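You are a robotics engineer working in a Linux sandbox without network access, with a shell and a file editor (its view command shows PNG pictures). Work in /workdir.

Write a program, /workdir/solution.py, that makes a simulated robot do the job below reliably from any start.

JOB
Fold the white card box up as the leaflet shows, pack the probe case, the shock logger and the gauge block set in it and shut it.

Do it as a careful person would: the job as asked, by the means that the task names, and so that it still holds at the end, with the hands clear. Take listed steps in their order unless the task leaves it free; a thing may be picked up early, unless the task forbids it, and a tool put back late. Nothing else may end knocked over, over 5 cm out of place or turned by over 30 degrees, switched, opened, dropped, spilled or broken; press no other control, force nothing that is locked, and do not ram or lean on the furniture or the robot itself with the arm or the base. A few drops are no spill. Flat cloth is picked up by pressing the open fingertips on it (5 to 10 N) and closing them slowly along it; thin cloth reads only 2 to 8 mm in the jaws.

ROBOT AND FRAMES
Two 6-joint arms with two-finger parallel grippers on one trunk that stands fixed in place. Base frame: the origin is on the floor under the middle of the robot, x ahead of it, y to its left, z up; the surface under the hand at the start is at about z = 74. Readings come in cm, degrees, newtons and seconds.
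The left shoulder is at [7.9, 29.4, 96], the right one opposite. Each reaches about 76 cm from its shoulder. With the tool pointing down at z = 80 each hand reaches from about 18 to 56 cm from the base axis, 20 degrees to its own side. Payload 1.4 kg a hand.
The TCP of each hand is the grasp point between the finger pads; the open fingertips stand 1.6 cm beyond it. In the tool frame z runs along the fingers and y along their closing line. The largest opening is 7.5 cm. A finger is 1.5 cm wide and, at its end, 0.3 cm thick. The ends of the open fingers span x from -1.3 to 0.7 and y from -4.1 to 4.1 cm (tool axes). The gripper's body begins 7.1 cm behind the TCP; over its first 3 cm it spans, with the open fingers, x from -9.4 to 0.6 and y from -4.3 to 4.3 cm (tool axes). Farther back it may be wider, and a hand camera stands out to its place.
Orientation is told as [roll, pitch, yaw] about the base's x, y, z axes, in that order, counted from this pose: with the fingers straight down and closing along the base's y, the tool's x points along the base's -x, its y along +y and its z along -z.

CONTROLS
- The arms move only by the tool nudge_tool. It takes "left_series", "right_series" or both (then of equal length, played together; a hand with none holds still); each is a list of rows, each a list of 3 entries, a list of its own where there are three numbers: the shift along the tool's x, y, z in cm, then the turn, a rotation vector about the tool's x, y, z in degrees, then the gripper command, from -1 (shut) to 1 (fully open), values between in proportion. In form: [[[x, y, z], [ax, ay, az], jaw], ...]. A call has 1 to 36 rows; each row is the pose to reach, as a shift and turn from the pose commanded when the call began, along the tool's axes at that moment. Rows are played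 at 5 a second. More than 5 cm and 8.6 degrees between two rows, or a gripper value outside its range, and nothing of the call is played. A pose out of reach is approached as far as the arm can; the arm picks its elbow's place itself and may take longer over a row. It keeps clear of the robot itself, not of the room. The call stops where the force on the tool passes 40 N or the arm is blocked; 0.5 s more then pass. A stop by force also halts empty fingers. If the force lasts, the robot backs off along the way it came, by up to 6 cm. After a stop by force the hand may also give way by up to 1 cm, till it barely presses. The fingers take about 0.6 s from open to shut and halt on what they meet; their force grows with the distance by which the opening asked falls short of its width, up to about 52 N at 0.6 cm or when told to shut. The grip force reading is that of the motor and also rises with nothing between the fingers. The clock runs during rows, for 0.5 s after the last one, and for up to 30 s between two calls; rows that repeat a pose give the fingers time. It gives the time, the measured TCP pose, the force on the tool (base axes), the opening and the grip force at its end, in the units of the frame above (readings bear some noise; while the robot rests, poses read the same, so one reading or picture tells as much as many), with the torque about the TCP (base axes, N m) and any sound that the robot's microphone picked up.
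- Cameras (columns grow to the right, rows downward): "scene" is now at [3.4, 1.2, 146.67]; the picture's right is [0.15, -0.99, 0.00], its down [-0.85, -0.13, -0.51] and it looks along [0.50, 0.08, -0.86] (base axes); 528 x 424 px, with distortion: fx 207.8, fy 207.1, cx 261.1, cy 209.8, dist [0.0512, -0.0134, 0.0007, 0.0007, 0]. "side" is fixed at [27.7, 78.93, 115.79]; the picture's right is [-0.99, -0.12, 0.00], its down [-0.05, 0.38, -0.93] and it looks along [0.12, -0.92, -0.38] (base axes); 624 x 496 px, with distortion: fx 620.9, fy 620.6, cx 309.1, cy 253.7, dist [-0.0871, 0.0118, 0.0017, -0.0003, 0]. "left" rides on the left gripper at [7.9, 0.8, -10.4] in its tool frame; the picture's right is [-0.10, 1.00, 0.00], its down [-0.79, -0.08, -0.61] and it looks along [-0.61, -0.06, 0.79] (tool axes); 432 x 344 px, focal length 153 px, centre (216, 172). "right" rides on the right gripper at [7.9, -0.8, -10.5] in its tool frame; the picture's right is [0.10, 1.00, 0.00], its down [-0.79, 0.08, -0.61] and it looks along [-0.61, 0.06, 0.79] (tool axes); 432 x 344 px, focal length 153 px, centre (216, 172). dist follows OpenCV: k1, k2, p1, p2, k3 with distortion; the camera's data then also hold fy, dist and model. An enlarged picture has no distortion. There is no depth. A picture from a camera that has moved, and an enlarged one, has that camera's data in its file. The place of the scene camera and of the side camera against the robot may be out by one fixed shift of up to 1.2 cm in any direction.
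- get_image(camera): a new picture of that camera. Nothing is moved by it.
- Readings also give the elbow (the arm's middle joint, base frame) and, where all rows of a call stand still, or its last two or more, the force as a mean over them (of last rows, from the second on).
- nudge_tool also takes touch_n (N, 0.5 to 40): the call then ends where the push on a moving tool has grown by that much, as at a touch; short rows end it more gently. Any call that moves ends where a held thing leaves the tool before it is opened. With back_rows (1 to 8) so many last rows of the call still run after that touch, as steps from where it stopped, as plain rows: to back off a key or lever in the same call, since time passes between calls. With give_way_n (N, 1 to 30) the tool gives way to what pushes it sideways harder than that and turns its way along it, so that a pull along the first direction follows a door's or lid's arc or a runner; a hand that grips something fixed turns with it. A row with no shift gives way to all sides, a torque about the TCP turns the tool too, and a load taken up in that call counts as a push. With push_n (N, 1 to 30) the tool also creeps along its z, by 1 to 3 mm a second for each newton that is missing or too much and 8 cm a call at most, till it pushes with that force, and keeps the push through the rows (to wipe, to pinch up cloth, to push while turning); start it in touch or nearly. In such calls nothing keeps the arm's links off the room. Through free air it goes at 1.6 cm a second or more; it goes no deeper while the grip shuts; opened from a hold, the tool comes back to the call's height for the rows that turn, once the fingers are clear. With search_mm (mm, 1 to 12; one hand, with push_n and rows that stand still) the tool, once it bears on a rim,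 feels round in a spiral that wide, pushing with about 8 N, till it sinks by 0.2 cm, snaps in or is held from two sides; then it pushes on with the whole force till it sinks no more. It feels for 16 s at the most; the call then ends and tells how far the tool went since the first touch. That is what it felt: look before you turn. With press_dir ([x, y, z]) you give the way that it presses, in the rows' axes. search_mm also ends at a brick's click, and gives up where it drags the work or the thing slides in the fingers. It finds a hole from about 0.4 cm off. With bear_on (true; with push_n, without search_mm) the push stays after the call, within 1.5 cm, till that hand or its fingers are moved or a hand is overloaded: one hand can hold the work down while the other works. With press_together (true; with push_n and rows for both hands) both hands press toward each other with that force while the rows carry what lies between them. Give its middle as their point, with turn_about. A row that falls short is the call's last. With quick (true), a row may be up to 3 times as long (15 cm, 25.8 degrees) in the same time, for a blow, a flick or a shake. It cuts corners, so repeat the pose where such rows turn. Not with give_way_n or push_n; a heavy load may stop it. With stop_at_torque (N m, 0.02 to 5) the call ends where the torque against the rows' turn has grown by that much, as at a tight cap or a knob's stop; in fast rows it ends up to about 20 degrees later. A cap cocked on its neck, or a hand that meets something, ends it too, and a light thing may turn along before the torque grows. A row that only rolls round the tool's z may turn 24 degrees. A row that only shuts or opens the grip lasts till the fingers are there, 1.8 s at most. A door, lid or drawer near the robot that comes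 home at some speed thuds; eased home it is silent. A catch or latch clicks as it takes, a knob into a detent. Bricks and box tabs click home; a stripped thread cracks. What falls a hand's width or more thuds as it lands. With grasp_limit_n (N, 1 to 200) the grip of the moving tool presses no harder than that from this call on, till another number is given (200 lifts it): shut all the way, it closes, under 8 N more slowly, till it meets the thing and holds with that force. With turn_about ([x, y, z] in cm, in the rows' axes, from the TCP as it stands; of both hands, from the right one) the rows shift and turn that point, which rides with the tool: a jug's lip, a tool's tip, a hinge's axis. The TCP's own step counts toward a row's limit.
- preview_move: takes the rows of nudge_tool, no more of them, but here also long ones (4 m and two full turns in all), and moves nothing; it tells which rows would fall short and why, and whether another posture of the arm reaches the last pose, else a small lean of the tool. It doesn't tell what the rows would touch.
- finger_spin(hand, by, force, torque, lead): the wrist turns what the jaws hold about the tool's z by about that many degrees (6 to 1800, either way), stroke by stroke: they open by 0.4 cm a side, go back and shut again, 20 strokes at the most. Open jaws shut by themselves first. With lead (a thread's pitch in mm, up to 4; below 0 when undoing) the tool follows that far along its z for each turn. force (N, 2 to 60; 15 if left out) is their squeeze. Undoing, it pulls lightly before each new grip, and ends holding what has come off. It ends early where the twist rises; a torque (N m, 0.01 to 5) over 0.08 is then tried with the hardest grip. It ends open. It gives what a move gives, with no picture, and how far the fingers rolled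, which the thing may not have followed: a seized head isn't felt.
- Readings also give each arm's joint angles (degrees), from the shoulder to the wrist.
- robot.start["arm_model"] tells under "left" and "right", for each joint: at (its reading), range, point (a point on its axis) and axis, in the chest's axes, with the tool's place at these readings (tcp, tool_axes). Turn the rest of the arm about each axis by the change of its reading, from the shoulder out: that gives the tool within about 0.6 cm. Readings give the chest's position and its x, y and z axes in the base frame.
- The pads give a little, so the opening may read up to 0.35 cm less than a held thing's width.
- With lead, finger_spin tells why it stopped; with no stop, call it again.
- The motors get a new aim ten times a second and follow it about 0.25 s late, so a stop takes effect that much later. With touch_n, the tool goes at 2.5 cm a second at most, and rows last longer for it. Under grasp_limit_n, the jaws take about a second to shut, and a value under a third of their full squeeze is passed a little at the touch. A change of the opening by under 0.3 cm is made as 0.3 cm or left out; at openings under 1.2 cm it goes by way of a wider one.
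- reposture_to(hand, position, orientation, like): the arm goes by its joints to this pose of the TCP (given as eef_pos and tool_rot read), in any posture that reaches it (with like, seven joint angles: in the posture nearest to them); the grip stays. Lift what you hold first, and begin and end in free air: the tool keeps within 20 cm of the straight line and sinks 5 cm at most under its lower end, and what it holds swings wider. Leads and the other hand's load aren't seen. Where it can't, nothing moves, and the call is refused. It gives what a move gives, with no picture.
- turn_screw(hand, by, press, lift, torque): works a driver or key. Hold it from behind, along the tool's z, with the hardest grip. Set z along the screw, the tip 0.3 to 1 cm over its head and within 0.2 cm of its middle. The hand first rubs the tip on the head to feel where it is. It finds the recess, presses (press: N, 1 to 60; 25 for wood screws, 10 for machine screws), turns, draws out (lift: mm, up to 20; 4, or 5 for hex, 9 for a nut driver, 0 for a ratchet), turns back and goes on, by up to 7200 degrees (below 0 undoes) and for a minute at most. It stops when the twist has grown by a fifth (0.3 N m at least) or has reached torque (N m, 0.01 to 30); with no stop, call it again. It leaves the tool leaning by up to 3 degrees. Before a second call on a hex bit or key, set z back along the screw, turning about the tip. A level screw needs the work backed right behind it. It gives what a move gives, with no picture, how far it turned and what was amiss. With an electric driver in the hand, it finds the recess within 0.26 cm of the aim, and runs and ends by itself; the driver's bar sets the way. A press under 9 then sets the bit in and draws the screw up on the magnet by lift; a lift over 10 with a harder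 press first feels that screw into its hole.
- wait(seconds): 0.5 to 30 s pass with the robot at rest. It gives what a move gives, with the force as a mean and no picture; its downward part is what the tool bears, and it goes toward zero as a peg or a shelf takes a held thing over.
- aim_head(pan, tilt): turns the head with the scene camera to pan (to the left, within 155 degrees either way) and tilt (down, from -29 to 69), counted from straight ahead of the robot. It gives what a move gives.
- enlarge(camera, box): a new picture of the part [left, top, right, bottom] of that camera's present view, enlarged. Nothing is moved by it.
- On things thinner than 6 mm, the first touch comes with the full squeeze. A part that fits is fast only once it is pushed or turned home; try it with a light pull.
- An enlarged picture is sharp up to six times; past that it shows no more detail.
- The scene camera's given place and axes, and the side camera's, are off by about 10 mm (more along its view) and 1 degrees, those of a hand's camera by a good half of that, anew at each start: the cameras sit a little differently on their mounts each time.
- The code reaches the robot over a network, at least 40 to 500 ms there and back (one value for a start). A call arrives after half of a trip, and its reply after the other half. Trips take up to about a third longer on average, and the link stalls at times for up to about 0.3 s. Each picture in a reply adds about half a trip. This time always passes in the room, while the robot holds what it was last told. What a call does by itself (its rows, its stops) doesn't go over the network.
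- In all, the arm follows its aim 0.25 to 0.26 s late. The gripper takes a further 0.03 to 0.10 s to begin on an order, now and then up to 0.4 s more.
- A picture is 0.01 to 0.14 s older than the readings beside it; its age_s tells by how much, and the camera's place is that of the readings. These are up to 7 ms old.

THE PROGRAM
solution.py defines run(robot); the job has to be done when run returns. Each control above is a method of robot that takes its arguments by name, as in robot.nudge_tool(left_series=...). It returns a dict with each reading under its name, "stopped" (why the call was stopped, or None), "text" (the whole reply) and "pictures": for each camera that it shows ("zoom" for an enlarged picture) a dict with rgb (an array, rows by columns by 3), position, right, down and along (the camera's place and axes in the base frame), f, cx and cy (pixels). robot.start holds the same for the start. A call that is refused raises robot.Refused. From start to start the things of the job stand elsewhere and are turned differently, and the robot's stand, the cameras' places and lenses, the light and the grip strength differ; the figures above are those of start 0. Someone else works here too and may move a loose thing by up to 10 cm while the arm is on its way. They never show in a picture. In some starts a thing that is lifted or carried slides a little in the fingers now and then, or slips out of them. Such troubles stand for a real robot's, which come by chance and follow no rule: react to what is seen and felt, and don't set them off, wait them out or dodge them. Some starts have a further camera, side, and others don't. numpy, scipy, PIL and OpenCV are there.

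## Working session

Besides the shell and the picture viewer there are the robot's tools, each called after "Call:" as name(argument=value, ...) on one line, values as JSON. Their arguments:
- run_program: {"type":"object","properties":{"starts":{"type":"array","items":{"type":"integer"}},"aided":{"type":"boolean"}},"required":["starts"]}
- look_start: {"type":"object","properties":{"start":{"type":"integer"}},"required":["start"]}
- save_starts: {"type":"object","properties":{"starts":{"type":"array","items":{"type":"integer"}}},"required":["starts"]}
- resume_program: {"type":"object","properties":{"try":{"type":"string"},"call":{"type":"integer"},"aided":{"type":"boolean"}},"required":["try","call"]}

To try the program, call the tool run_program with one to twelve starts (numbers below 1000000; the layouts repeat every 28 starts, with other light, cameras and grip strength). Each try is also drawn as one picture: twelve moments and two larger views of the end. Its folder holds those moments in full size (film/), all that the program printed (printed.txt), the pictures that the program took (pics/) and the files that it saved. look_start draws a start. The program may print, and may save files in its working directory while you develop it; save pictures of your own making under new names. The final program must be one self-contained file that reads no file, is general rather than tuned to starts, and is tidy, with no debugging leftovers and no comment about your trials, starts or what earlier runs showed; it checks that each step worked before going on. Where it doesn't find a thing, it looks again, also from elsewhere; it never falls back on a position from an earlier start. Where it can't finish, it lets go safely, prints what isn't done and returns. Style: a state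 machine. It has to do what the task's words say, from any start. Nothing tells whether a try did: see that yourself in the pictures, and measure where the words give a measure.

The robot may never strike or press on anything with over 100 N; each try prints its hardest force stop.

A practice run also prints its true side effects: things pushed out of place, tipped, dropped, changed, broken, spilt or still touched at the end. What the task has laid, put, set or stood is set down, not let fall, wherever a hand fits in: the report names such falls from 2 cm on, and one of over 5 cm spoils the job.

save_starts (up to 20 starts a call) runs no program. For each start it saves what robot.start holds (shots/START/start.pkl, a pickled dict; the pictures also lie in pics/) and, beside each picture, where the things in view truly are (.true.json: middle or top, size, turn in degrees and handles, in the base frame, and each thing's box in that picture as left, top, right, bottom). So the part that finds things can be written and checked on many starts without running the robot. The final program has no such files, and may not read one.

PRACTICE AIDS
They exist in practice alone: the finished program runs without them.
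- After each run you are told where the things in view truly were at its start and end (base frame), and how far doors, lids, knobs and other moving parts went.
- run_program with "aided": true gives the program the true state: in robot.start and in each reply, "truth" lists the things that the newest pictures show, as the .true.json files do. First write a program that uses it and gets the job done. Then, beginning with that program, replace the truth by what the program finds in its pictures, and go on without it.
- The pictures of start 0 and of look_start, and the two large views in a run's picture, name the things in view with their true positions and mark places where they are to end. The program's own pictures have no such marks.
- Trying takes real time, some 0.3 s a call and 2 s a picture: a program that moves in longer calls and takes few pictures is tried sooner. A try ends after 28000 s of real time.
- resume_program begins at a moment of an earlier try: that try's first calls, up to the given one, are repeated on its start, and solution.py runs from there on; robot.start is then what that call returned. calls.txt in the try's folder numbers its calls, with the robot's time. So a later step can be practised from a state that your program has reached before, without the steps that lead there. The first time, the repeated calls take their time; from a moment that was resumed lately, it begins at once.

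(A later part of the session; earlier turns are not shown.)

```bash
cd /workdir; for s in 27 0; do echo == $s; cut -c1-210 runs/083_start$s/log.txt; done
```

```text
== 27
== checkpoint find_blank call 0 t 0 real 0
4 #4 survey [ 38.4 -16.4  53. ] 0.74
8 #7 look r m0.98/212 box 37.6 -15.8 y52 t0 (+0.9 +0.2 -1)| 
16 #11 look l m0.94/186 box 37.6 -15.8 y52 t0 (+0.6 +0.2 +1)| 
== checkpoint fold_sides call 11 t 16 real 15
16 #11 place side+: [ 38.2 -15.6  53.5] 20.6 -> [ 40. -15.  87.] 1.8
21 #13 look r m0.72/89 box 37.6 -15.8 y52 t0 (+0.7 +0.3 +1)| 
22 #15 look l m0.96/209 box 37.6 -15.8 y52 t0 (+0.5 +0.7 +2)| 
31 #17 dragged {'right': array([  5.23, -10.7 ,  -0.  ]), 'left': array([ 0.43,  0.39, -0.  ])}
34 #18 dragged {'right': array([-0.95,  0.52, -0.  ]), 'left': array([-1.29,  1.24, -0.  ])}
35 #19 dragged {'right': array([-0.83,  0.57, -0.  ]), 'left': array([-0.85,  1.1 , -0.  ])}
38 #21 look l m0.96/180 box 41.0 -15.9 y70 t0 (+0.6 +1.0 +2)| 
38 #22 look r m0.95/106 box 41.0 -15.9 y70 t0 (+0.6 +1.0 +2)| 
38 #22 place side+: [ 41.6 -14.9  71.7] 9.4 -> [ 40. -15.  87.] 1.8
41 #24 look r m0.95/152 box 41.0 -15.9 y70 t0 (+0.8 +1.1 +2)| 
43 #26 look l m0.98/236 box 41.0 -15.9 y70 t0 (+0.8 +1.1 +2)| 
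50 #28 dragged {'right': array([ 0.03, -3.67,  0.  ]), 'left': array([-0.71,  0.9 , -0.  ])}
52 #29 dragged {'right': array([ 0.07, -3.53, -0.  ]), 'left': array([-0.65,  0.76, -0.  ])}
53 #30 dragged {'right': array([ 0.08, -3.34, -0.  ]), 'left': array([-0.59,  0.69, -0.  ])}
56 #32 look l m0.97/196 box 41.0 -16.0 y71 t0 (+0.5 +0.9 +1)| 
56 #33 look r m0.96/256 box 41.0 -16.0 y71 t0 (+0.6 +1.0 +1)| 
56 #33 place side+: [ 41.6 -15.   72.4] 8.9 -> [ 40. -15.  87.] 1.8
58 #35 look r m0.95/155 box 41.0 -16.0 y71 t0 (+0.7 +1.1 +1)| 
60 #37 look l m0.98/236 box 41.0 -16.0 y71 t0 (+0.7 +1.1 +1)| 
66 #39 dragged {'right': array([ 0.12, -3.63,  0.  ]), 'left': array([-0.55,  0.77,  0.  ])}
68 #40 dragged {'right': array([ 0.16, -3.51,  0.  ]), 'left': array([-0.51,  0.7 , -0.  ])}
69 #41 dragged {'right': array([ 0.19, -3.36, -0.  ]), 'left': array([-0.46,  0.63, -0.  ])}
72 #43 look l m0.97/200 box 41.1 -16.1 y71 t0 (+0.6 +1.0 +1)| 
72 #44 look r m0.96/250 box 41.1 -16.1 y71 t0 (+0.6 +1.0 +1)| 
72 #44 place side+: [ 41.7 -15.1  72.3] 9.0 -> [ 40. -15.  87.] 1.8
74 #46 look r m0.95/155 box 41.1 -16.1 y71 t0 (+0.7 +1.1 +1)| 
76 #48 look l m0.98/236 box 41.1 -16.1 y71 t0 (+0.7 +1.1 +1)| 
82 #50 dragged {'right': array([ 0.22, -3.55,  0.  ]), 'left': array([-0.52,  0.98, -0.  ])}
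84 #51 dragged {'right': array([ 0.27, -3.48,  0.  ]), 'left': array([-0.49,  0.82, -0.  ])}
   >> #52 stopped in row 5 (left hand): the arm was blocked (hand on something outside); the commanded pose is now the measured one
86 #52 dragged {'right': array([ 0.31, -4.49, -0.  ]), 'left': array([-0.27,  1.58, -0.  ])}
88 #54 look l m0.96/200 box 41.1 -16.2 y70 t0 (+0.8 +1.1 +2)| 
88 #55 look r m0.97/256 box 41.1 -16.2 y70 t0 (+0.8 +1.1 +2)| 
91 #57 look l m0.97/226 box 41.1 -16.2 y70 t0 (+0.7 +1.2 +2)| 
93 #59 look l m0.95/161 box 41.1 -16.2 y70 t0 (+0.7 +1.2 +2)| 
99 #62 look r m0.97/173 box 41.2 -16.2 y70 t0 (+0.6 +1.2 +2)| 
100 #64 look r m0.96/123 box 41.2 -16.2 y70 t0 (+0.5 +1.2 +2)| 
113 #69 look r m0.97/179 box 41.2 -16.2 y70 t0 (+0.5 +1.2 +2)| s+=10
114 #71 look r m0.97/138 box 41.2 -16.2 y70 t0 (+0.5 +1.1 +2)| s+=10
127 #76 look r m0.97/182 box 41.2 -16.2 y70 t0 (+0.4 +1.1 +2)| s+=24
129 #78 look r m0.92/146 box 41.2 -16.2 y70 t0 (+0.4 +1.1 +2)| s+=24
   >> #81 stopped in row 7 (right hand): the held thing left the tool; the commanded pose is now the measured one
147 #85 look r m0.96/154 box 41.1 -16.4 y70 t0 (+0.4 +1.1 +2)| s+=68
148 #87 look r m0.95/141 box 41.1 -16.4 y70 t0 (+0.3 +1.1 +2)| s+=68
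157 #93 crushed: l [18.4 -2.1  0. ] [16.2  3.5  0.1] w6.0 g0 F[ 1  2 16] r [-1.7  5.7  2.3] [-1.5 -1.7  1.6] w7.5 g2 F[ 1  6 16]  s+=145(69) fe+=-17(1) be+=-17(0)
169 #97 look r m0.80/134 box 41.1 -16.4 y70 t0 (+0.4 +1.1 +2)| s+=88 fe+=-14(1) be+=-14(0)
169 #97 place side-: [ 41.5 -15.3  72. ] 9.0 -> [ 40. -15.  87.] 1.8
176 #100 look r m0.94/180 box 41.1 -16.4 y70 t0 (+0.6 +1.3 +3)| s+=88? fe+=-14 be+=-14
178 #102 look l m0.74/198 box 41.1 -16.4 y70 t0 (+0.6 +1.1 +3)| s+=88 fe+=-14 be+=-14
185 #104 dragged {'right': array([ 0.22, -2.99,  0.  ]), 'left': array([-0.25,  0.94,  0.  ])}
186 #105 dragged {'right': array([ 0.35, -2.91,  0.  ]), 'left': array([-0.24,  0.84, -0.  ])}
   >> #106 stopped in row 4 (left hand): the arm was blocked (hand on something outside); the commanded pose is now the measured one
188 #106 dragged {'right': array([ 0.54, -4.43, -0.  ]), 'left': array([ 0.02,  1.91, -0.  ])}
190 #108 look l m0.75/189 box 41.2 -16.5 y70 t0 (+0.6 +1.1 +2)| s+=88 fe+=-14 be+=-14
190 #109 look r m0.91/190 box 41.2 -16.5 y70 t0 (+0.6 +1.1 +2)| s+=88 fe+=-14 be+=-14
190 #109 place side-: [ 41.8 -15.4  71.8] 9.1 -> [ 40. -15.  87.] 1.8
193 #111 look r m0.95/155 box 41.2 -16.5 y70 t0 (+0.6 +1.1 +2)| s+=88 fe+=-14 be+=-14
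195 #113 look l m0.75/196 box 41.2 -16.5 y70 t0 (+0.6 +1.1 +2)| s+=88 fe+=-14 be+=-14
   >> #115 stopped in row 11 (left hand): the arm was blocked (hand on something outside); the commanded pose is now the measured one
202 #115 dragged {'right': array([ 0.55, -3.76, -0.  ]), 'left': array([ 0.04,  2.07, -0.  ])}
204 #117 look l m0.74/189 box 41.2 -16.6 y69 t0 (+0.7 +1.0 +2)| s+=88 fe+=-14 be+=-14
204 #118 look r m0.93/185 box 41.2 -16.6 y69 t0 (+0.7 +1.1 +2)| s+=88 fe+=-14 be+=-14
204 #118 place side-: [ 41.9 -15.5  71.4] 9.3 -> [ 40. -15.  87.] 1.8
206 #120 look r m0.94/159 box 41.2 -16.6 y69 t0 (+0.7 +1.1 +2)| s+=88 fe+=-14 be+=-14
208 #122 look l m0.76/199 box 41.2 -16.6 y69 t0 (+0.7 +1.1 +2)| s+=88 fe+=-14 be+=-14
   >> #124 stopped in row 11 (left hand): the arm was blocked (hand on something outside); the commanded pose is now the measured one
215 #124 dragged {'right': array([ 0.68, -3.9 , -0.  ]), 'left': array([ 0.04,  2.12, -0.  ])}
216 #126 look l m0.74/190 box 41.2 -16.6 y69 t0 (+0.7 +1.0 +2)| s+=88 fe+=-14 be+=-14
216 #127 look r m0.92/186 box 41.2 -16.6 y69 t0 (+0.7 +1.0 +2)| s+=88 fe+=-14 be+=-14
216 #127 place side-: [ 41.9 -15.6  70.9] 9.6 -> [ 40. -15.  87.] 1.8
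219 #129 look r m0.92/156 box 41.2 -16.6 y69 t0 (+0.8 +1.0 +2)| s+=88 fe+=-14 be+=-14
221 #131 look l m0.75/194 box 41.2 -16.6 y69 t0 (+0.8 +1.1 +2)| s+=88 fe+=-14 be+=-14
227 #133 dragged {'right': array([ 0.55, -3.39,  0.  ]), 'left': array([-0.15,  1.15,  0.  ])}
   >> #134 stopped in row 5 (left hand): the arm was blocked (hand on something outside); the commanded pose is now the measured one
229 #134 dragged {'right': array([ 0.76, -4.22, -0.  ]), 'left': array([ 0.07,  2.03, -0.  ])}
231 #136 look l m0.75/192 box 41.3 -16.7 y69 t0 (+0.6 +1.1 +2)| s+=88 fe+=-14 be+=-14
231 #137 look r m0.90/198 box 41.3 -16.7 y69 t0 (+0.7 +1.1 +2)| s+=88 fe+=-14 be+=-14
235 #139 look l m0.89/185 box 41.3 -16.7 y69 t0 (+0.7 +1.1 +2)| s+=88? fe+=-14 be+=-14
237 #141 look l m0.87/119 box 41.3 -16.7 y69 t0 (+0.6 +1.1 +2)| s+=88? fe+=-14 be+=-14
243 #144 look r m0.93/151 box 41.3 -16.7 y69 t0 (+0.6 +1.1 +2)| s+=88 fe+=-14 be+=-14?
245 #146 look r m0.82/97 box 41.3 -16.7 y69 t0 (+0.7 +1.2 +2)| s+=88 fe+=-14 be+=-14?
258 #151 look r m0.93/149 box 41.1 -16.6 y68 t0 (+0.8 +1.1 +2)| s+=88 fe+=-14 be+=-14 s-=15
260 #153 look r m0.85/110 box 41.1 -16.6 y68 t0 (+0.7 +1.1 +2)| s+=88 fe+=-14 be+=-14? s-=15
274 #158 look r m0.86/135 box 41.1 -16.7 y68 t0 (+0.9 +1.2 +2)| s+=88 fe+=-14 be+=-14 s-=32
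275 #160 look r m0.85/115 box 41.1 -16.7 y68 t0 (+0.8 +1.2 +2)| s+=88 fe+=-14 be+=-14? s-=32
292 #166 look r m0.90/131 box 41.2 -16.7 y68 t0 (+0.7 +1.2 +2)| s+=88 fe+=-14 be+=-14 s-=67
294 #168 look r m0.83/102 box 41.2 -16.7 y68 t0 (+0.8 +1.2 +2)| s+=88 fe+=-14 be+=-14? s-=67
304 #174 crushed: l [18.3 -2.1  0.1] [16.   3.4  0.2] w6.0 g0 F[ 0  2 15] r [-1.8  1.7  1. ] [-1.5 -5.8  1.6] w7.5 g3 F[ 1 -7 17]  s+=88 fe+=-14 be+=-14 s-=147(69) fe-=-22(2) be-=-22(0)
318 #178 look r m0.86/180 box 41.1 -16.7 y68 t0 (+0.7 +1.2 +2)| s+=88 fe+=-14 be+=-14 s-=91 fe-=-24(2) be-=-24(0)
== checkpoint fold_front_ears call 179 t 321 real 478
321 #179 place front ear+: [ 41.8 -15.5  70.3] 14.8 -> [ 40. -15.  87.] 2.4
325 #181 look r m0.67/125 box 41.1 -16.7 y68 t0 (+0.8 +1.3 +2)| s+=88? fe+=-14 be+=-14 s-=91? fe-=-24 be-=-24?
327 #183 look l m0.53/138 box 41.1 -16.7 y68 t0 (+0.8 +1.2 +2)| s+=88 fe+=-14 be+=-14? s-=91 fe-=-24 be-=-24?
334 #185 dragged {'right': array([ 0.61, -3.76,  0.  ]), 'left': array([-0.31,  1.09,  0.  ])}
   >> #186 stopped in row 5 (left hand): the arm was blocked (hand on something outside); the commanded pose is now the measured one
336 #186 dragged {'right': array([ 0.88, -4.68, -0.  ]), 'left': array([-0.09,  1.92, -0.  ])}
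337 #188 look l m0.54/134 box 41.2 -16.8 y68 t0 (+0.7 +1.2 +2)| s+=88 fe+=-14 be+=-14 s-=91 fe-=-24? be-=-24?
337 #189 look r m0.79/185 box 41.2 -16.8 y68 t0 (+0.7 +1.2 +2)| s+=88 fe+=-14 be+=-14 s-=91 fe-=-24? be-=-24?
337 #189 place front ear+: [ 41.9 -15.6  69.8] 15.1 -> [ 40. -15.  87.] 2.4
341 #191 look r m0.67/110 box 41.2 -16.8 y68 t0 (+0.7 +1.2 +2)| s+=88 fe+=-14 be+=-14 s-=91 fe-=-24? be-=-24?
342 #193 look l m0.51/133 box 41.2 -16.8 y68 t0 (+0.7 +1.2 +2)| s+=88 fe+=-14 be+=-14 s-=91 fe-=-24? be-=-24?
349 #195 dragged {'right': array([ 0.6, -4.1,  0. ]), 'left': array([-0.23,  1.17, -0.  ])}
   >> #196 stopped in row 5 (left hand): the arm was blocked (hand on something outside); the commanded pose is now the measured one
351 #196 dragged {'right': array([ 0.91, -5.06, -0.  ]), 'left': array([-0.04,  2.01, -0.  ])}
352 #198 look l m0.53/133 box 41.3 -16.9 y67 t0 (+0.6 +1.2 +2)| s+=88 fe+=-14 be+=-14 s-=91 fe-=-24? be-=-24?
352 #199 look r m0.76/184 box 41.3 -16.9 y67 t0 (+0.6 +1.3 +2)| s+=88 fe+=-14 be+=-14 s-=91 fe-=-24? be-=-24?
352 #199 place front ear+: [ 41.9 -15.6  69.3] 15.5 -> [ 40. -15.  87.] 2.4
356 #201 look r m0.69/114 box 41.3 -16.9 y67 t0 (+0.7 +1.3 +2)| s+=88 fe+=-14 be+=-14 s-=91 fe-=-24? be-=-24?
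357 #203 look l m0.53/137 box 41.3 -16.9 y67 t0 (+0.7 +1.3 +2)| s+=88 fe+=-14 be+=-14 s-=91 fe-=-24? be-=-24?
364 #205 dragged {'right': array([ 0.64, -4.12,  0.  ]), 'left': array([-0.21,  1.19,  0.  ])}
   >> #206 stopped in row 5 (left hand): the arm was blocked (hand on something outside); the commanded pose is now the measured one
366 #206 dragged {'right': array([ 0.99, -5.23, -0.  ]), 'left': array([ 0.02,  2.19, -0.  ])}
368 #208 look l m0.53/136 box 41.3 -16.9 y67 t0 (+0.5 +1.2 +2)| s+=88 fe+=-14 be+=-14 s-=91 fe-=-24? be-=-24?
368 #209 look r m0.77/179 box 41.3 -16.9 y67 t0 (+0.6 +1.2 +2)| s+=88 fe+=-14 be+=-14 s-=91 fe-=-24? be-=-24?
368 #209 place front ear+: [ 41.9 -15.7  69. ] 15.8 -> [ 40. -15.  87.] 2.4
371 #211 look r m0.68/112 box 41.3 -16.9 y67 t0 (+0.7 +1.3 +2)| s+=88 fe+=-14 be+=-14 s-=91 fe-=-24? be-=-24?
372 #213 look l m0.53/138 box 41.3 -16.9 y67 t0 (+0.7 +1.3 +2)| s+=88 fe+=-14 be+=-14? s-=91 fe-=-24? be-=-24
   >> #215 stopped in row 11 (left hand): the arm was blocked (hand on something outside); the commanded pose is now the measured one
379 #215 dragged {'right': array([ 0.91, -4.7 , -0.  ]), 'left': array([-0.07,  2.  , -0.  ])}
381 #217 look l m0.54/134 box 41.3 -17.0 y67 t0 (+0.7 +1.3 +2)| s+=88 fe+=-14 be+=-14 s-=91 fe-=-24? be-=-24?
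381 #218 look r m0.81/180 box 41.3 -17.0 y67 t0 (+0.7 +1.3 +2)| s+=88 fe+=-14 be+=-14 s-=91 fe-=-24? be-=-24?
386 #220 look r m0.56/97 box 41.3 -17.0 y67 t0 (+0.7 +1.3 +2)| s+=88 fe+=-14 be+=-14 s-=91 fe-=-24 be-=-24
387 #222 look r m0.66/84 box 41.3 -17.0 y67 t0 (+0.7 +1.3 +2)| s+=88 fe+=-14 be+=-14 s-=91 fe-=-24 be-=-24
394 #225 look l m0.41/74 box 41.3 -17.0 y67 t0 (+0.7 +1.3 +2)| s+=88 fe+=-14 be+=-14 s-=91 fe-=-24? be-=-24
404 #228 front ear+: l [5.  6.8 1.4] [5.  6.8 1.4] w0.0 g37 F[-1 -4  0] r [-4.2  2.5  0.6] [-4.3 -3.5  0.5] w6.0 g0 F[ 0  1 25]  s+=85(88) fe+=149(-14) be+=-14 s-=91 fe-=-24 be-=-24
420 #231 look l m0.51/91 box 41.3 -17.0 y67 t0 (+0.5 +1.7 +1)| s+=84(88) fe+=89(93) be+=-14 s-=91 fe-=-24 be-=-24
420 #231 place front ear-: [ 41.8 -15.3  68.1] 16.5 -> [ 36. -15.  84.] 1.5
425 #234 look r m0.72/133 box 41.2 -17.1 y67 t0 (+0.6 +1.5 +2)| s+=84 fe+=89 be+=-14 s-=91? fe-=-24? be-=-24?
429 #236 look l m0.69/131 box 41.2 -17.1 y67 t0 (+0.7 +1.4 +1)| s+=84 fe+=89 be+=-14? s-=91 fe-=-24 be-=-24?
   >> #238 stopped in row 13 (left hand): the arm was blocked (hand on something outside); the commanded pose is now the measured one
437 #238 dragged {'right': array([-0.79, -0.05, -0.  ]), 'left': array([-0.61,  3.59, -0.  ])}
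438 #240 look l m0.68/124 box 40.3 -17.0 y69 t0 (+0.6 +1.4 +1)| s+=84 fe+=89 be+=-14 s-=91 fe-=-24? be-=-24?
438 #241 look r m0.73/123 box 40.3 -17.0 y69 t0 (+0.6 +1.3 +1)| s+=84 fe+=89 be+=-14 s-=91 fe-=-24? be-=-24?
438 #241 place front ear-: [ 40.9 -15.7  70.4] 14.0 -> [ 36. -15.  84.] 1.5
441 #243 look r m0.64/114 box 40.3 -17.0 y69 t0 (+0.6 +1.3 +1)| s+=84 fe+=89 be+=-14 s-=91 fe-=-24? be-=-24?
443 #245 look l m0.67/123 box 40.3 -17.0 y69 t0 (+0.6 +1.2 +1)| s+=84 fe+=89 be+=-14? s-=91 fe-=-24 be-=-24?
   >> #247 stopped in row 11 (left hand): the arm was blocked (hand on something outside); the commanded pose is now the measured one
450 #247 dragged {'right': array([-0.92,  0.31, -0.  ]), 'left': array([-0.3 ,  3.64, -0.  ])}
451 #249 look l m0.69/130 box 40.3 -17.0 y69 t0 (+0.6 +1.3 +1)| s+=84 fe+=89 be+=-14 s-=91 fe-=-24? be-=-24?
451 #250 look r m0.65/106 box 40.3 -17.0 y69 t0 (+0.7 +1.3 +1)| s+=84 fe+=89 be+=-14 s-=91 fe-=-24? be-=-24?
451 #250 place front ear-: [ 41.  -15.7  70.3] 14.1 -> [ 36. -15.  84.] 1.5
456 #252 look r m0.69/120 box 40.3 -17.0 y69 t0 (+0.7 +1.3 +1)| s+=84 fe+=89 be+=-14 s-=91 fe-=-24? be-=-24?
458 #254 look l m0.65/122 box 40.3 -17.0 y69 t0 (+0.7 +1.2 +1)| s+=84 fe+=89 be+=-14 s-=91 fe-=-24? be-=-24?
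   >> #256 stopped in row 11 (left hand): the arm was blocked (hand on something outside); the commanded pose is now the measured one
465 #256 dragged {'right': array([-0.52,  0.63, -0.  ]), 'left': array([-0.55,  3.54, -0.  ])}
466 #258 look l m0.69/134 box 40.1 -17.0 y69 t0 (+0.8 +1.4 +2)| s+=84 fe+=89 be+=-14 s-=91 fe-=-24? be-=-24?
466 #259 look r m0.75/150 box 40.1 -17.0 y69 t0 (+0.8 +1.3 +2)| s+=84 fe+=89 be+=-14 s-=91 fe-=-24? be-=-24?
466 #259 place front ear-: [ 40.9 -15.7  70.9] 13.7 -> [ 36. -15.  84.] 1.5
469 #261 look r m0.71/121 box 40.1 -17.0 y69 t0 (+0.8 +1.3 +2)| s+=84 fe+=89 be+=-14 s-=91 fe-=-24? be-=-24?
470 #263 look l m0.64/119 box 40.1 -17.0 y69 t0 (+0.9 +1.3 +2)| s+=84 fe+=89 be+=-14 s-=91 fe-=-24? be-=-24?
   >> #265 stopped in row 11 (left hand): the arm was blocked (hand on something outside); the commanded pose is now the measured one
477 #265 dragged {'right': array([-0.58,  0.38, -0.  ]), 'left': array([-0.37,  3.48, -0.  ])}
479 #267 look l m0.71/138 box 40.0 -17.0 y70 t0 (+0.8 +1.2 +1)| s+=84 fe+=89 be+=-14 s-=91 fe-=-24? be-=-24?
479 #268 look r m0.77/158 box 40.0 -17.0 y70 t0 (+0.8 +1.2 +1)| s+=84 fe+=89 be+=-14 s-=91 fe-=-24? be-=-24?
484 #270 look r m0.58/100 box 40.0 -17.0 y70 t0 (+0.8 +1.2 +1)| s+=84 fe+=89 be+=-14 s-=91 fe-=-24 be-=-24
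485 #272 look r m0.63/74 box 40.0 -17.0 y70 t0 (+0.8 +1.2 +1)| s+=84 fe+=89 be+=-14 s-=91 fe-=-24 be-=-24
488 #274 TROUBLE the left hand cannot reach [ 57. -10.  83.]: l [5.5 2.5 4.9] [0.7 3.8 4.7] w5.0 g0 F[ 1  0 -2] r [-5.   3.3  0.6] [-4.9 -2.7  0.5] w6.0 g0 F[-6  7 26]  s+=84 fe+=89 be+=-14 s-=91 fe-=-24 be-=-2
499 #280 survey [ 41.6 -18.   68. ] 0.79
502 #283 look r m0.57/121 box 40.8 -16.9 y70 t0 (+0.5 +1.3 +1)| s+=84 fe+=89 be+=-14 s-=91 fe-=-24 be-=-24
== again fold_front_ears
502 #283 place front ear-: [ 41.3 -15.6  71.1] 13.7 -> [ 38. -13.  87.] 0.8
506 #285 look r m0.71/130 box 40.8 -16.9 y70 t0 (+0.7 +1.3 +2)| s+=84 fe+=89 be+=-14 s-=91 fe-=-24? be-=-24
512 #287 look l m0.67/127 box 40.8 -16.9 y70 t0 (+0.8 +1.1 +1)| s+=84 fe+=89 be+=-14 s-=91 fe-=-24? be-=-24?
   >> #289 stopped in row 13 (left hand): the arm was blocked (hand on something outside); the commanded pose is now the measured one
519 #289 dragged {'right': array([ 1.29, -0.74, -0.  ]), 'left': array([ 0.63,  2.6 , -0.  ])}
521 #291 look l m0.71/136 box 40.3 -16.2 y72 t0 (+0.8 +1.2 +2)| s+=84 fe+=89 be+=-14 s-=90 fe-=-24? be-=-24?
521 #292 look r m0.77/153 box 40.3 -16.2 y72 t0 (+0.8 +1.1 +2)| s+=84 fe+=89 be+=-14 s-=90 fe-=-24? be-=-24?
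521 #292 place front ear-: [ 41.1 -15.1  73.7] 11.8 -> [ 38. -13.  87.] 0.8
524 #294 look r m0.68/119 box 40.3 -16.2 y72 t0 (+0.8 +1.1 +2)| s+=84 fe+=89 be+=-14 s-=90 fe-=-24? be-=-24?
525 #296 look l m0.60/114 box 40.3 -16.2 y72 t0 (+0.8 +1.1 +2)| s+=84 fe+=89 be+=-14 s-=90 fe-=-24? be-=-24?
   >> #298 stopped in row 11 (left hand): the arm was blocked (hand on something outside); the commanded pose is now the measured one
532 #298 dragged {'right': array([ 1.15, -0.76, -0.  ]), 'left': array([ 0.85,  3.04, -0.  ])}
534 #300 look l m0.72/140 box 40.1 -15.9 y73 t0 (+0.7 +1.1 +2)| s+=84 fe+=89 be+=-14 s-=90 fe-=-24? be-=-24?
534 #301 look r m0.77/140 box 40.1 -15.9 y73 t0 (+0.7 +1.2 +2)| s+=84 fe+=89 be+=-14 s-=90 fe-=-24? be-=-24?
534 #301 place front ear-: [ 40.8 -14.7  75. ] 10.8 -> [ 38. -13.  87.] 0.8
537 #303 look r m0.69/120 box 40.1 -15.9 y73 t0 (+0.7 +1.2 +2)| s+=84 fe+=89 be+=-14 s-=90 fe-=-24? be-=-24?
538 #305 look l m0.60/114 box 40.1 -15.9 y73 t0 (+0.7 +1.2 +2)| s+=84 fe+=89 be+=-14 s-=90 fe-=-24? be-=-24?
   >> #307 stopped in row 11 (left hand): the arm was blocked (hand on something outside); the commanded pose is now the measured one
545 #307 dragged {'right': array([ 1.16, -0.81, -0.  ]), 'left': array([ 0.93,  3.02, -0.  ])}
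547 #309 look l m0.67/135 box 40.1 -16.0 y73 t0 (+0.8 +1.3 +2)| s+=84 fe+=89 be+=-14 s-=90 fe-=-24? be-=-24?
547 #310 look r m0.75/135 box 40.1 -16.0 y73 t0 (+0.8 +1.2 +2)| s+=84 fe+=89 be+=-14 s-=90 fe-=-24? be-=-24?
547 #310 place front ear-: [ 40.9 -14.8  74.7] 11.0 -> [ 38. -13.  87.] 0.8
550 #312 look r m0.66/113 box 40.1 -16.0 y73 t0 (+0.8 +1.2 +2)| s+=84 fe+=89 be+=-14 s-=90 fe-=-24? be-=-24?
551 #314 look l m0.60/111 box 40.1 -16.0 y73 t0 (+0.8 +1.2 +2)| s+=84 fe+=89 be+=-14 s-=90 fe-=-24? be-=-24?
   >> #316 stopped in row 11 (left hand): the arm was blocked (hand on something outside); the commanded pose is now the measured one
558 #316 dragged {'right': array([ 1.14, -0.68, -0.  ]), 'left': array([ 0.61,  2.74, -0.  ])}
560 #318 look l m0.70/134 box 40.0 -15.8 y74 t0 (+0.8 +1.1 +1)| s+=84 fe+=89 be+=-14 s-=90 fe-=-24? be-=-24?
560 #319 look r m0.77/139 box 40.0 -15.8 y74 t0 (+0.8 +1.2 +1)| s+=84 fe+=89 be+=-14 s-=90 fe-=-24? be-=-24?
565 #321 look r m0.63/112 box 40.0 -15.8 y74 t0 (+0.7 +1.2 +1)| s+=84 fe+=89 be+=-14 s-=90 fe-=-24 be-=-24
566 #323 look r m0.66/92 box 40.0 -15.8 y74 t0 (+0.6 +1.1 +1)| s+=84 fe+=89 be+=-14 s-=90 fe-=-24 be-=-24
569 #325 TROUBLE the left hand cannot reach [56. -7. 83.]: l [5.8 1.5 4.9] [1.2 3.5 4.8] w5.0 g0 F[ 0  0 -3] r [-4.8  2.8  0.9] [-4.8 -3.3  0.8] w6.1 g1 F[-3  1 27]  s+=84 fe+=89 be+=-14 s-=90 fe-=-24 be-=-24
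real 855 t 569
== 0
== checkpoint find_blank call 0 t 0 real 0
5 #4 survey [ 38.8 -12.   89. ] 0.95
11 #7 look r m0.96/205 box 39.1 -13.5 y90 t0 (+0.2 +0.4 +0)| 
21 #11 look l m0.95/271 box 39.1 -13.5 y90 t0 (+0.4 -0.1 +0)| 
== checkpoint fold_sides call 11 t 21 real 17
21 #11 place side+: [ 39.5 -13.6  89.6] 1.5 -> [ 40. -11.  90.] 0.4
24 #13 look l m0.98/244 box 39.1 -13.5 y90 t0 (+0.4 -0.0 +1)| 
26 #15 look l m0.97/180 box 39.1 -13.5 y90 t0 (+0.4 -0.0 +1)| 
33 #18 look r m0.97/172 box 39.1 -13.5 y90 t0 (+0.4 +0.2 +1)| 
35 #20 look r m0.92/108 box 39.1 -13.5 y90 t0 (+0.4 +0.1 +0)| 
50 #25 look r m0.97/164 box 39.1 -13.5 y89 t0 (+0.3 +0.2 +2)| s+=8
52 #27 look r m0.92/117 box 39.1 -13.5 y89 t0 (+0.3 +0.2 +1)| s+=8
67 #32 look r m0.96/168 box 39.1 -13.5 y90 t0 (+0.4 +0.2 +0)| s+=25
69 #34 look r m0.89/122 box 39.1 -13.5 y90 t0 (+0.4 +0.2 +0)| s+=25
87 #40 look r m0.93/152 box 38.9 -13.6 y89 t0 (+0.4 +0.2 +1)| s+=41
89 #42 look r m0.89/123 box 38.9 -13.6 y89 t0 (+0.4 +0.2 +1)| s+=41
106 #48 look r m0.95/137 box 38.8 -13.6 y89 t0 (+0.4 +0.2 +1)| s+=71
108 #50 look r m0.95/118 box 38.8 -13.6 y89 t0 (+0.4 +0.3 +1)| s+=71
119 #56 crushed: l [17.1 -2.8  0.2] [15.   2.8  0.3] w6.0 g0 F[ 2  1 16] r [-2.3  5.3  2.3] [-2.3 -2.2  1.6] w7.5 g2 F[-1  6 13]  s+=145(72) fe+=-18(0) be+=-18(0)
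132 #60 look r m0.86/135 box 38.9 -13.6 y89 t0 (+0.3 +0.2 +1)| s+=89(94) fe+=-14(0) be+=-14(0)
132 #60 place side-: [ 39.2 -13.4  89.9] 1.6 -> [ 40. -11.  90.] 0.4
135 #62 look r m0.95/143 box 38.9 -13.7 y89 t0 (+0.4 +0.3 +1)| s+=89 fe+=-14 be+=-14
138 #64 look r m0.81/91 box 38.9 -13.7 y89 t0 (+0.5 +0.3 +1)| s+=89 fe+=-14 be+=-14?
153 #69 look r m0.96/142 box 38.9 -13.7 y89 t0 (+0.6 +0.3 +1)| s+=88 fe+=-14 be+=-14 s-=6
155 #71 look r m0.81/92 box 38.9 -13.7 y89 t0 (+0.7 +0.3 +1)| s+=88 fe+=-14 be+=-14? s-=6
171 #76 look r m0.92/136 box 39.0 -13.7 y89 t0 (+0.8 +0.5 +1)| s+=88 fe+=-14 be+=-14 s-=22(9)
173 #78 look r m0.83/97 box 39.0 -13.7 y89 t0 (+0.8 +0.5 +1)| s+=88 fe+=-14 be+=-14? s-=22
191 #84 look r m0.88/121 box 39.0 -13.7 y89 t0 (+0.9 +0.5 +1)| s+=88 fe+=-14 be+=-14 s-=41
194 #86 look r m0.81/93 box 39.0 -13.7 y89 t0 (+0.8 +0.5 +1)| s+=88 fe+=-14 be+=-14? s-=41
210 #91 look r m0.89/113 box 39.1 -13.7 y89 t0 (+0.8 +0.5 +1)| s+=88 fe+=-14 be+=-14 s-=66
212 #93 look r m0.88/91 box 39.1 -13.7 y89 t0 (+0.6 +0.5 +1)| s+=88 fe+=-14 be+=-14? s-=66
225 #99 crushed: l [17.2 -2.6  0.2] [15.   2.9  0.3] w6.0 g0 F[ 1  1 15] r [-2.2  1.3  0.9] [-2.1 -6.1  1.6] w7.5 g0 F[ 1 -7 20]  s+=88 fe+=-14 be+=-14 s-=146(67) fe-=-21(1) be-=-21(-1)
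240 #103 look r m0.93/121 box 39.1 -13.7 y89 t0 (+0.6 +0.5 +1)| s+=88 fe+=-14 be+=-14 s-=90 fe-=-20(1) be-=-20(-1)
== checkpoint fold_front_ears call 104 t 243 real 375
243 #104 place front ear+: [ 39.7 -13.2  89.6] 1.4 -> [ 40. -11.  90.] 0.4
246 #106 look r m0.88/150 box 39.1 -13.7 y89 t0 (+0.6 +0.4 +1)| s+=88 fe+=-14 be+=-14 s-=90 fe-=-20 be-=-20
248 #108 look r m0.82/108 box 39.1 -13.7 y89 t0 (+0.6 +0.5 +1)| s+=88 fe+=-14 be+=-14 s-=90 fe-=-20 be-=-20
253 #111 look l m0.56/95 box 39.1 -13.7 y89 t0 (+0.4 +0.6 +1)| s+=88 fe+=-14 be+=-14 s-=90 fe-=-20? be-=-20
264 #114 front ear+: l [4.2 6.4 1.3] [4.2 6.4 1.3] w0.0 g39 F[4 1 0] r [-5.   2.7  0.5] [-4.8 -3.3  0.5] w6.0 g0 F[-3  2 16]  s+=85(89) fe+=148(-14) be+=-14 s-=90 fe-=-20 be-=-20
281 #117 look l m0.59/117 box 39.1 -13.7 y89 t0 (+0.2 +0.4 +1)| s+=85(89) fe+=89(96) be+=-14 s-=90 fe-=-20 be-=-20
281 #117 place front ear-: [ 39.3 -13.3  89.9] 1.6 -> [ 40. -11.  90.] 0.4
285 #119 look l m0.65/132 box 39.1 -13.7 y89 t0 (+0.3 +0.4 +1)| s+=85 fe+=89 be+=-14 s-=90 fe-=-20 be-=-20
295 #122 front ear-: l [ 4.5 -7.   0.9] [ 4.5 -7.   0.9] w0.0 g39 F[3 2 1] r [-5.   2.7  0.5] [-4.8 -3.3  0.5] w6.0 g0 F[-2  2 17]  s+=85 fe+=89 be+=-14 s-=87(92) fe-=150(-20) be-=-20
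313 #125 look l m0.63/106 box 39.1 -13.7 y89 t0 (+0.4 +0.4 +1)| s+=85 fe+=89 be+=-14 s-=87(92) fe-=90(96) be-=-20
== checkpoint start_inner_wall call 126 t 316 real 492
321 #127 place top: [ 39.5 -13.3  90.2] 1.2 -> [ 40. -11.  90.] 0.3
325 #129 look r m0.68/104 box 39.1 -13.7 y89 t0 (+0.3 +0.5 +1)| s+=85 fe+=89 be+=-14 s-=87 fe-=90 be-=-20
328 #131 look r m0.57/73 box 39.1 -13.7 y89 t0 (+0.2 +0.4 +1)| s+=85 fe+=89 be+=-14 s-=87 fe-=90 be-=-20
339 #136 look r m0.75/112 box 39.1 -13.7 y89 t0 (+0.1 +0.2 +1)| s+=85 fe+=89 be+=-14 s-=87 fe-=89 be-=-20
342 #138 look r m0.59/79 box 39.1 -13.7 y89 t0 (+0.1 +0.2 +1)| s+=85 fe+=89 be+=-14 s-=87 fe-=89 be-=-20
353 #143 look r m0.72/131 box 39.1 -13.8 y89 t0 (+0.3 +0.2 +1)| T=4 s+=85 fe+=88 be+=-14 s-=87 fe-=89 be-=-20
356 #145 look r m0.58/78 box 39.1 -13.8 y89 t0 (+0.2 +0.2 +2)| T=4 s+=85 fe+=88 be+=-14 s-=87 fe-=89 be-=-20
368 #150 look r m0.59/109 box 39.1 -14.0 y89 t0 (+0.8 +0.1 +1)| T=5(1) s+=85 fe+=88 be+=-14 s-=87 fe-=89 be-=-20
371 #152 look r m0.50/64 box 39.1 -14.0 y89 t0 (+0.8 +0.1 +1)| T=5 s+=85 fe+=88 be+=-14 s-=87 fe-=89 be-=-20
   >> #155 stopped in row 4 (right hand): the held thing left the tool; the commanded pose is now the measured one
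388 #158 look r m0.84/147 box 39.0 -14.3 y90 t0 (+0.7 +0.3 +2)| T=15(18) s+=85 fe+=88 be+=-14 s-=88 fe-=86 be-=-20
390 #160 look r m0.59/87 box 39.0 -14.3 y90 t0 (+0.6 +0.3 +2)| T=15 s+=85 fe+=88 be+=-14 s-=88 fe-=86 be-=-20
402 #165 look r m0.62/114 box 39.0 -14.6 y90 t0 (+1.1 +0.1 +1)| T=21(14) s+=85 fe+=88 be+=-14 s-=88 fe-=86 be-=-20
405 #167 look r m0.52/74 box 39.0 -14.6 y90 t0 (+1.3 +0.2 +1)| T=21 s+=85 fe+=88 be+=-14 s-=88 fe-=86 be-=-20
421 #172 look r m0.81/129 box 39.2 -15.5 y90 t0 (+0.8 +0.3 +2)| T=28 s+=85 fe+=88 be+=-14 s-=88 fe-=86 be-=-20
== checkpoint raise_front_wall call 172 t 421 real 641
421 #172 place front: [ 40.  -15.2  92. ] 7.1 -> [ 40. -11.  90.] 0.7
425 #174 look r m0.70/117 box 39.2 -15.5 y90 t0 (+0.5 +0.3 +1)| T=28 s+=85 fe+=88 be+=-14 s-=88 fe-=86 be-=-20
432 #176 dragged {'right': array([ 1.28, -0.5 , -0.  ])}
433 #177 dragged {'right': array([ 0.2 , -0.44, -0.  ])}
435 #179 look r m0.72/111 box 39.1 -12.9 y90 t0 (+0.5 +0.3 +1)| T=28 s+=85 fe+=88 be+=-14 s-=88 fe-=86 be-=-20
435 #179 place front: [ 39.6 -12.6  91.4] 3.3 -> [ 40. -11.  90.] 0.7
441 #181 look r m0.76/114 box 39.1 -12.9 y90 t0 (+0.4 +0.3 +1)| T=28? s+=85 fe+=88 be+=-14 s-=88 fe-=86 be-=-20
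443 #183 look r m0.69/84 box 39.1 -12.9 y90 t0 (+0.4 +0.3 +1)| T=28? s+=85 fe+=88 be+=-14 s-=88 fe-=86 be-=-20
449 #186 look l m0.45/104 box 39.1 -12.9 y90 t0 (+0.4 +0.3 +1)| T=28 s+=85 fe+=88 be+=-14 s-=88 fe-=86 be-=-20
464 #195 lifted: l [4.5 2.4 5.6] [4.5 2.4 5.6] w0.0 g38 F[ 0 -1  3] r [-5.2  2.7  0.5] [-5.  -3.3  0.5] w6.0 g0 F[-1  2 21]  F=85(0) T=78(29) I=10(0) s+=86 fe+=91 be+=-14 s-=87 fe-=89 be-=-20
471 #199 look l m0.19/38 box 39.1 -12.9 y90 t0 (+0.4 +0.3 +1)| F=47 T=43(34) s+=86 fe+=89 be+=-14 s-=87 fe-=89 be-=-20
471 #200 TROUBLE the box is not where it was: l [17.7  2.6  9.6] [10.7  2.4 12.3] w7.5 g0 F[ 0 -2 -1] r [-5.2  2.7  0.5] [-5.  -3.3  0.5] w6.0 g0 F[-1  2 21]  F=47 T=43 s+=86 fe+=89 be+=-14 s-=87 fe-=89 be-=-20
482 #205 survey [ 39.2 -11.2  89. ] 0.85
487 #208 look r m0.62/122 box 39.4 -12.8 y90 t0 (+0.4 +0.6 +1)| F=46 T=43 s+=86 fe+=89 be+=-14 s-=87 fe-=89 be-=-20
== again raise_front_wall
487 #208 place front: [ 39.8 -12.2  90.9] 2.0 -> [ 40. -11.  90.] 0.7
493 #210 look r m0.69/108 box 39.4 -12.8 y90 t0 (+0.4 +0.6 +1)| F=46 T=43 s+=86 fe+=89 be+=-14 s-=87 fe-=89 be-=-20
495 #212 look r m0.56/57 box 39.4 -12.8 y90 t0 (+0.5 +0.7 +1)| F=46 T=43 s+=86 fe+=89 be+=-14 s-=87 fe-=89 be-=-20
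502 #215 look l m0.23/32 box 39.4 -12.8 y90 t0 (+0.5 +0.7 +1)| F=46 T=43 s+=86 fe+=89 be+=-14 s-=87 fe-=89 be-=-20
502 #216 TROUBLE the box is not where it was: l [21.4  2.2  7.9] [21.4  2.2  7.9] w0.0 g39 F[0 1 1] r [-4.9  2.7  0.5] [-4.8 -3.3  0.5] w6.0 g0 F[-1  3 20]  F=46 T=43 s+=86 fe+=89 be+=-14 s-=87 fe-=89 be-=-20
real 758 t 502
```

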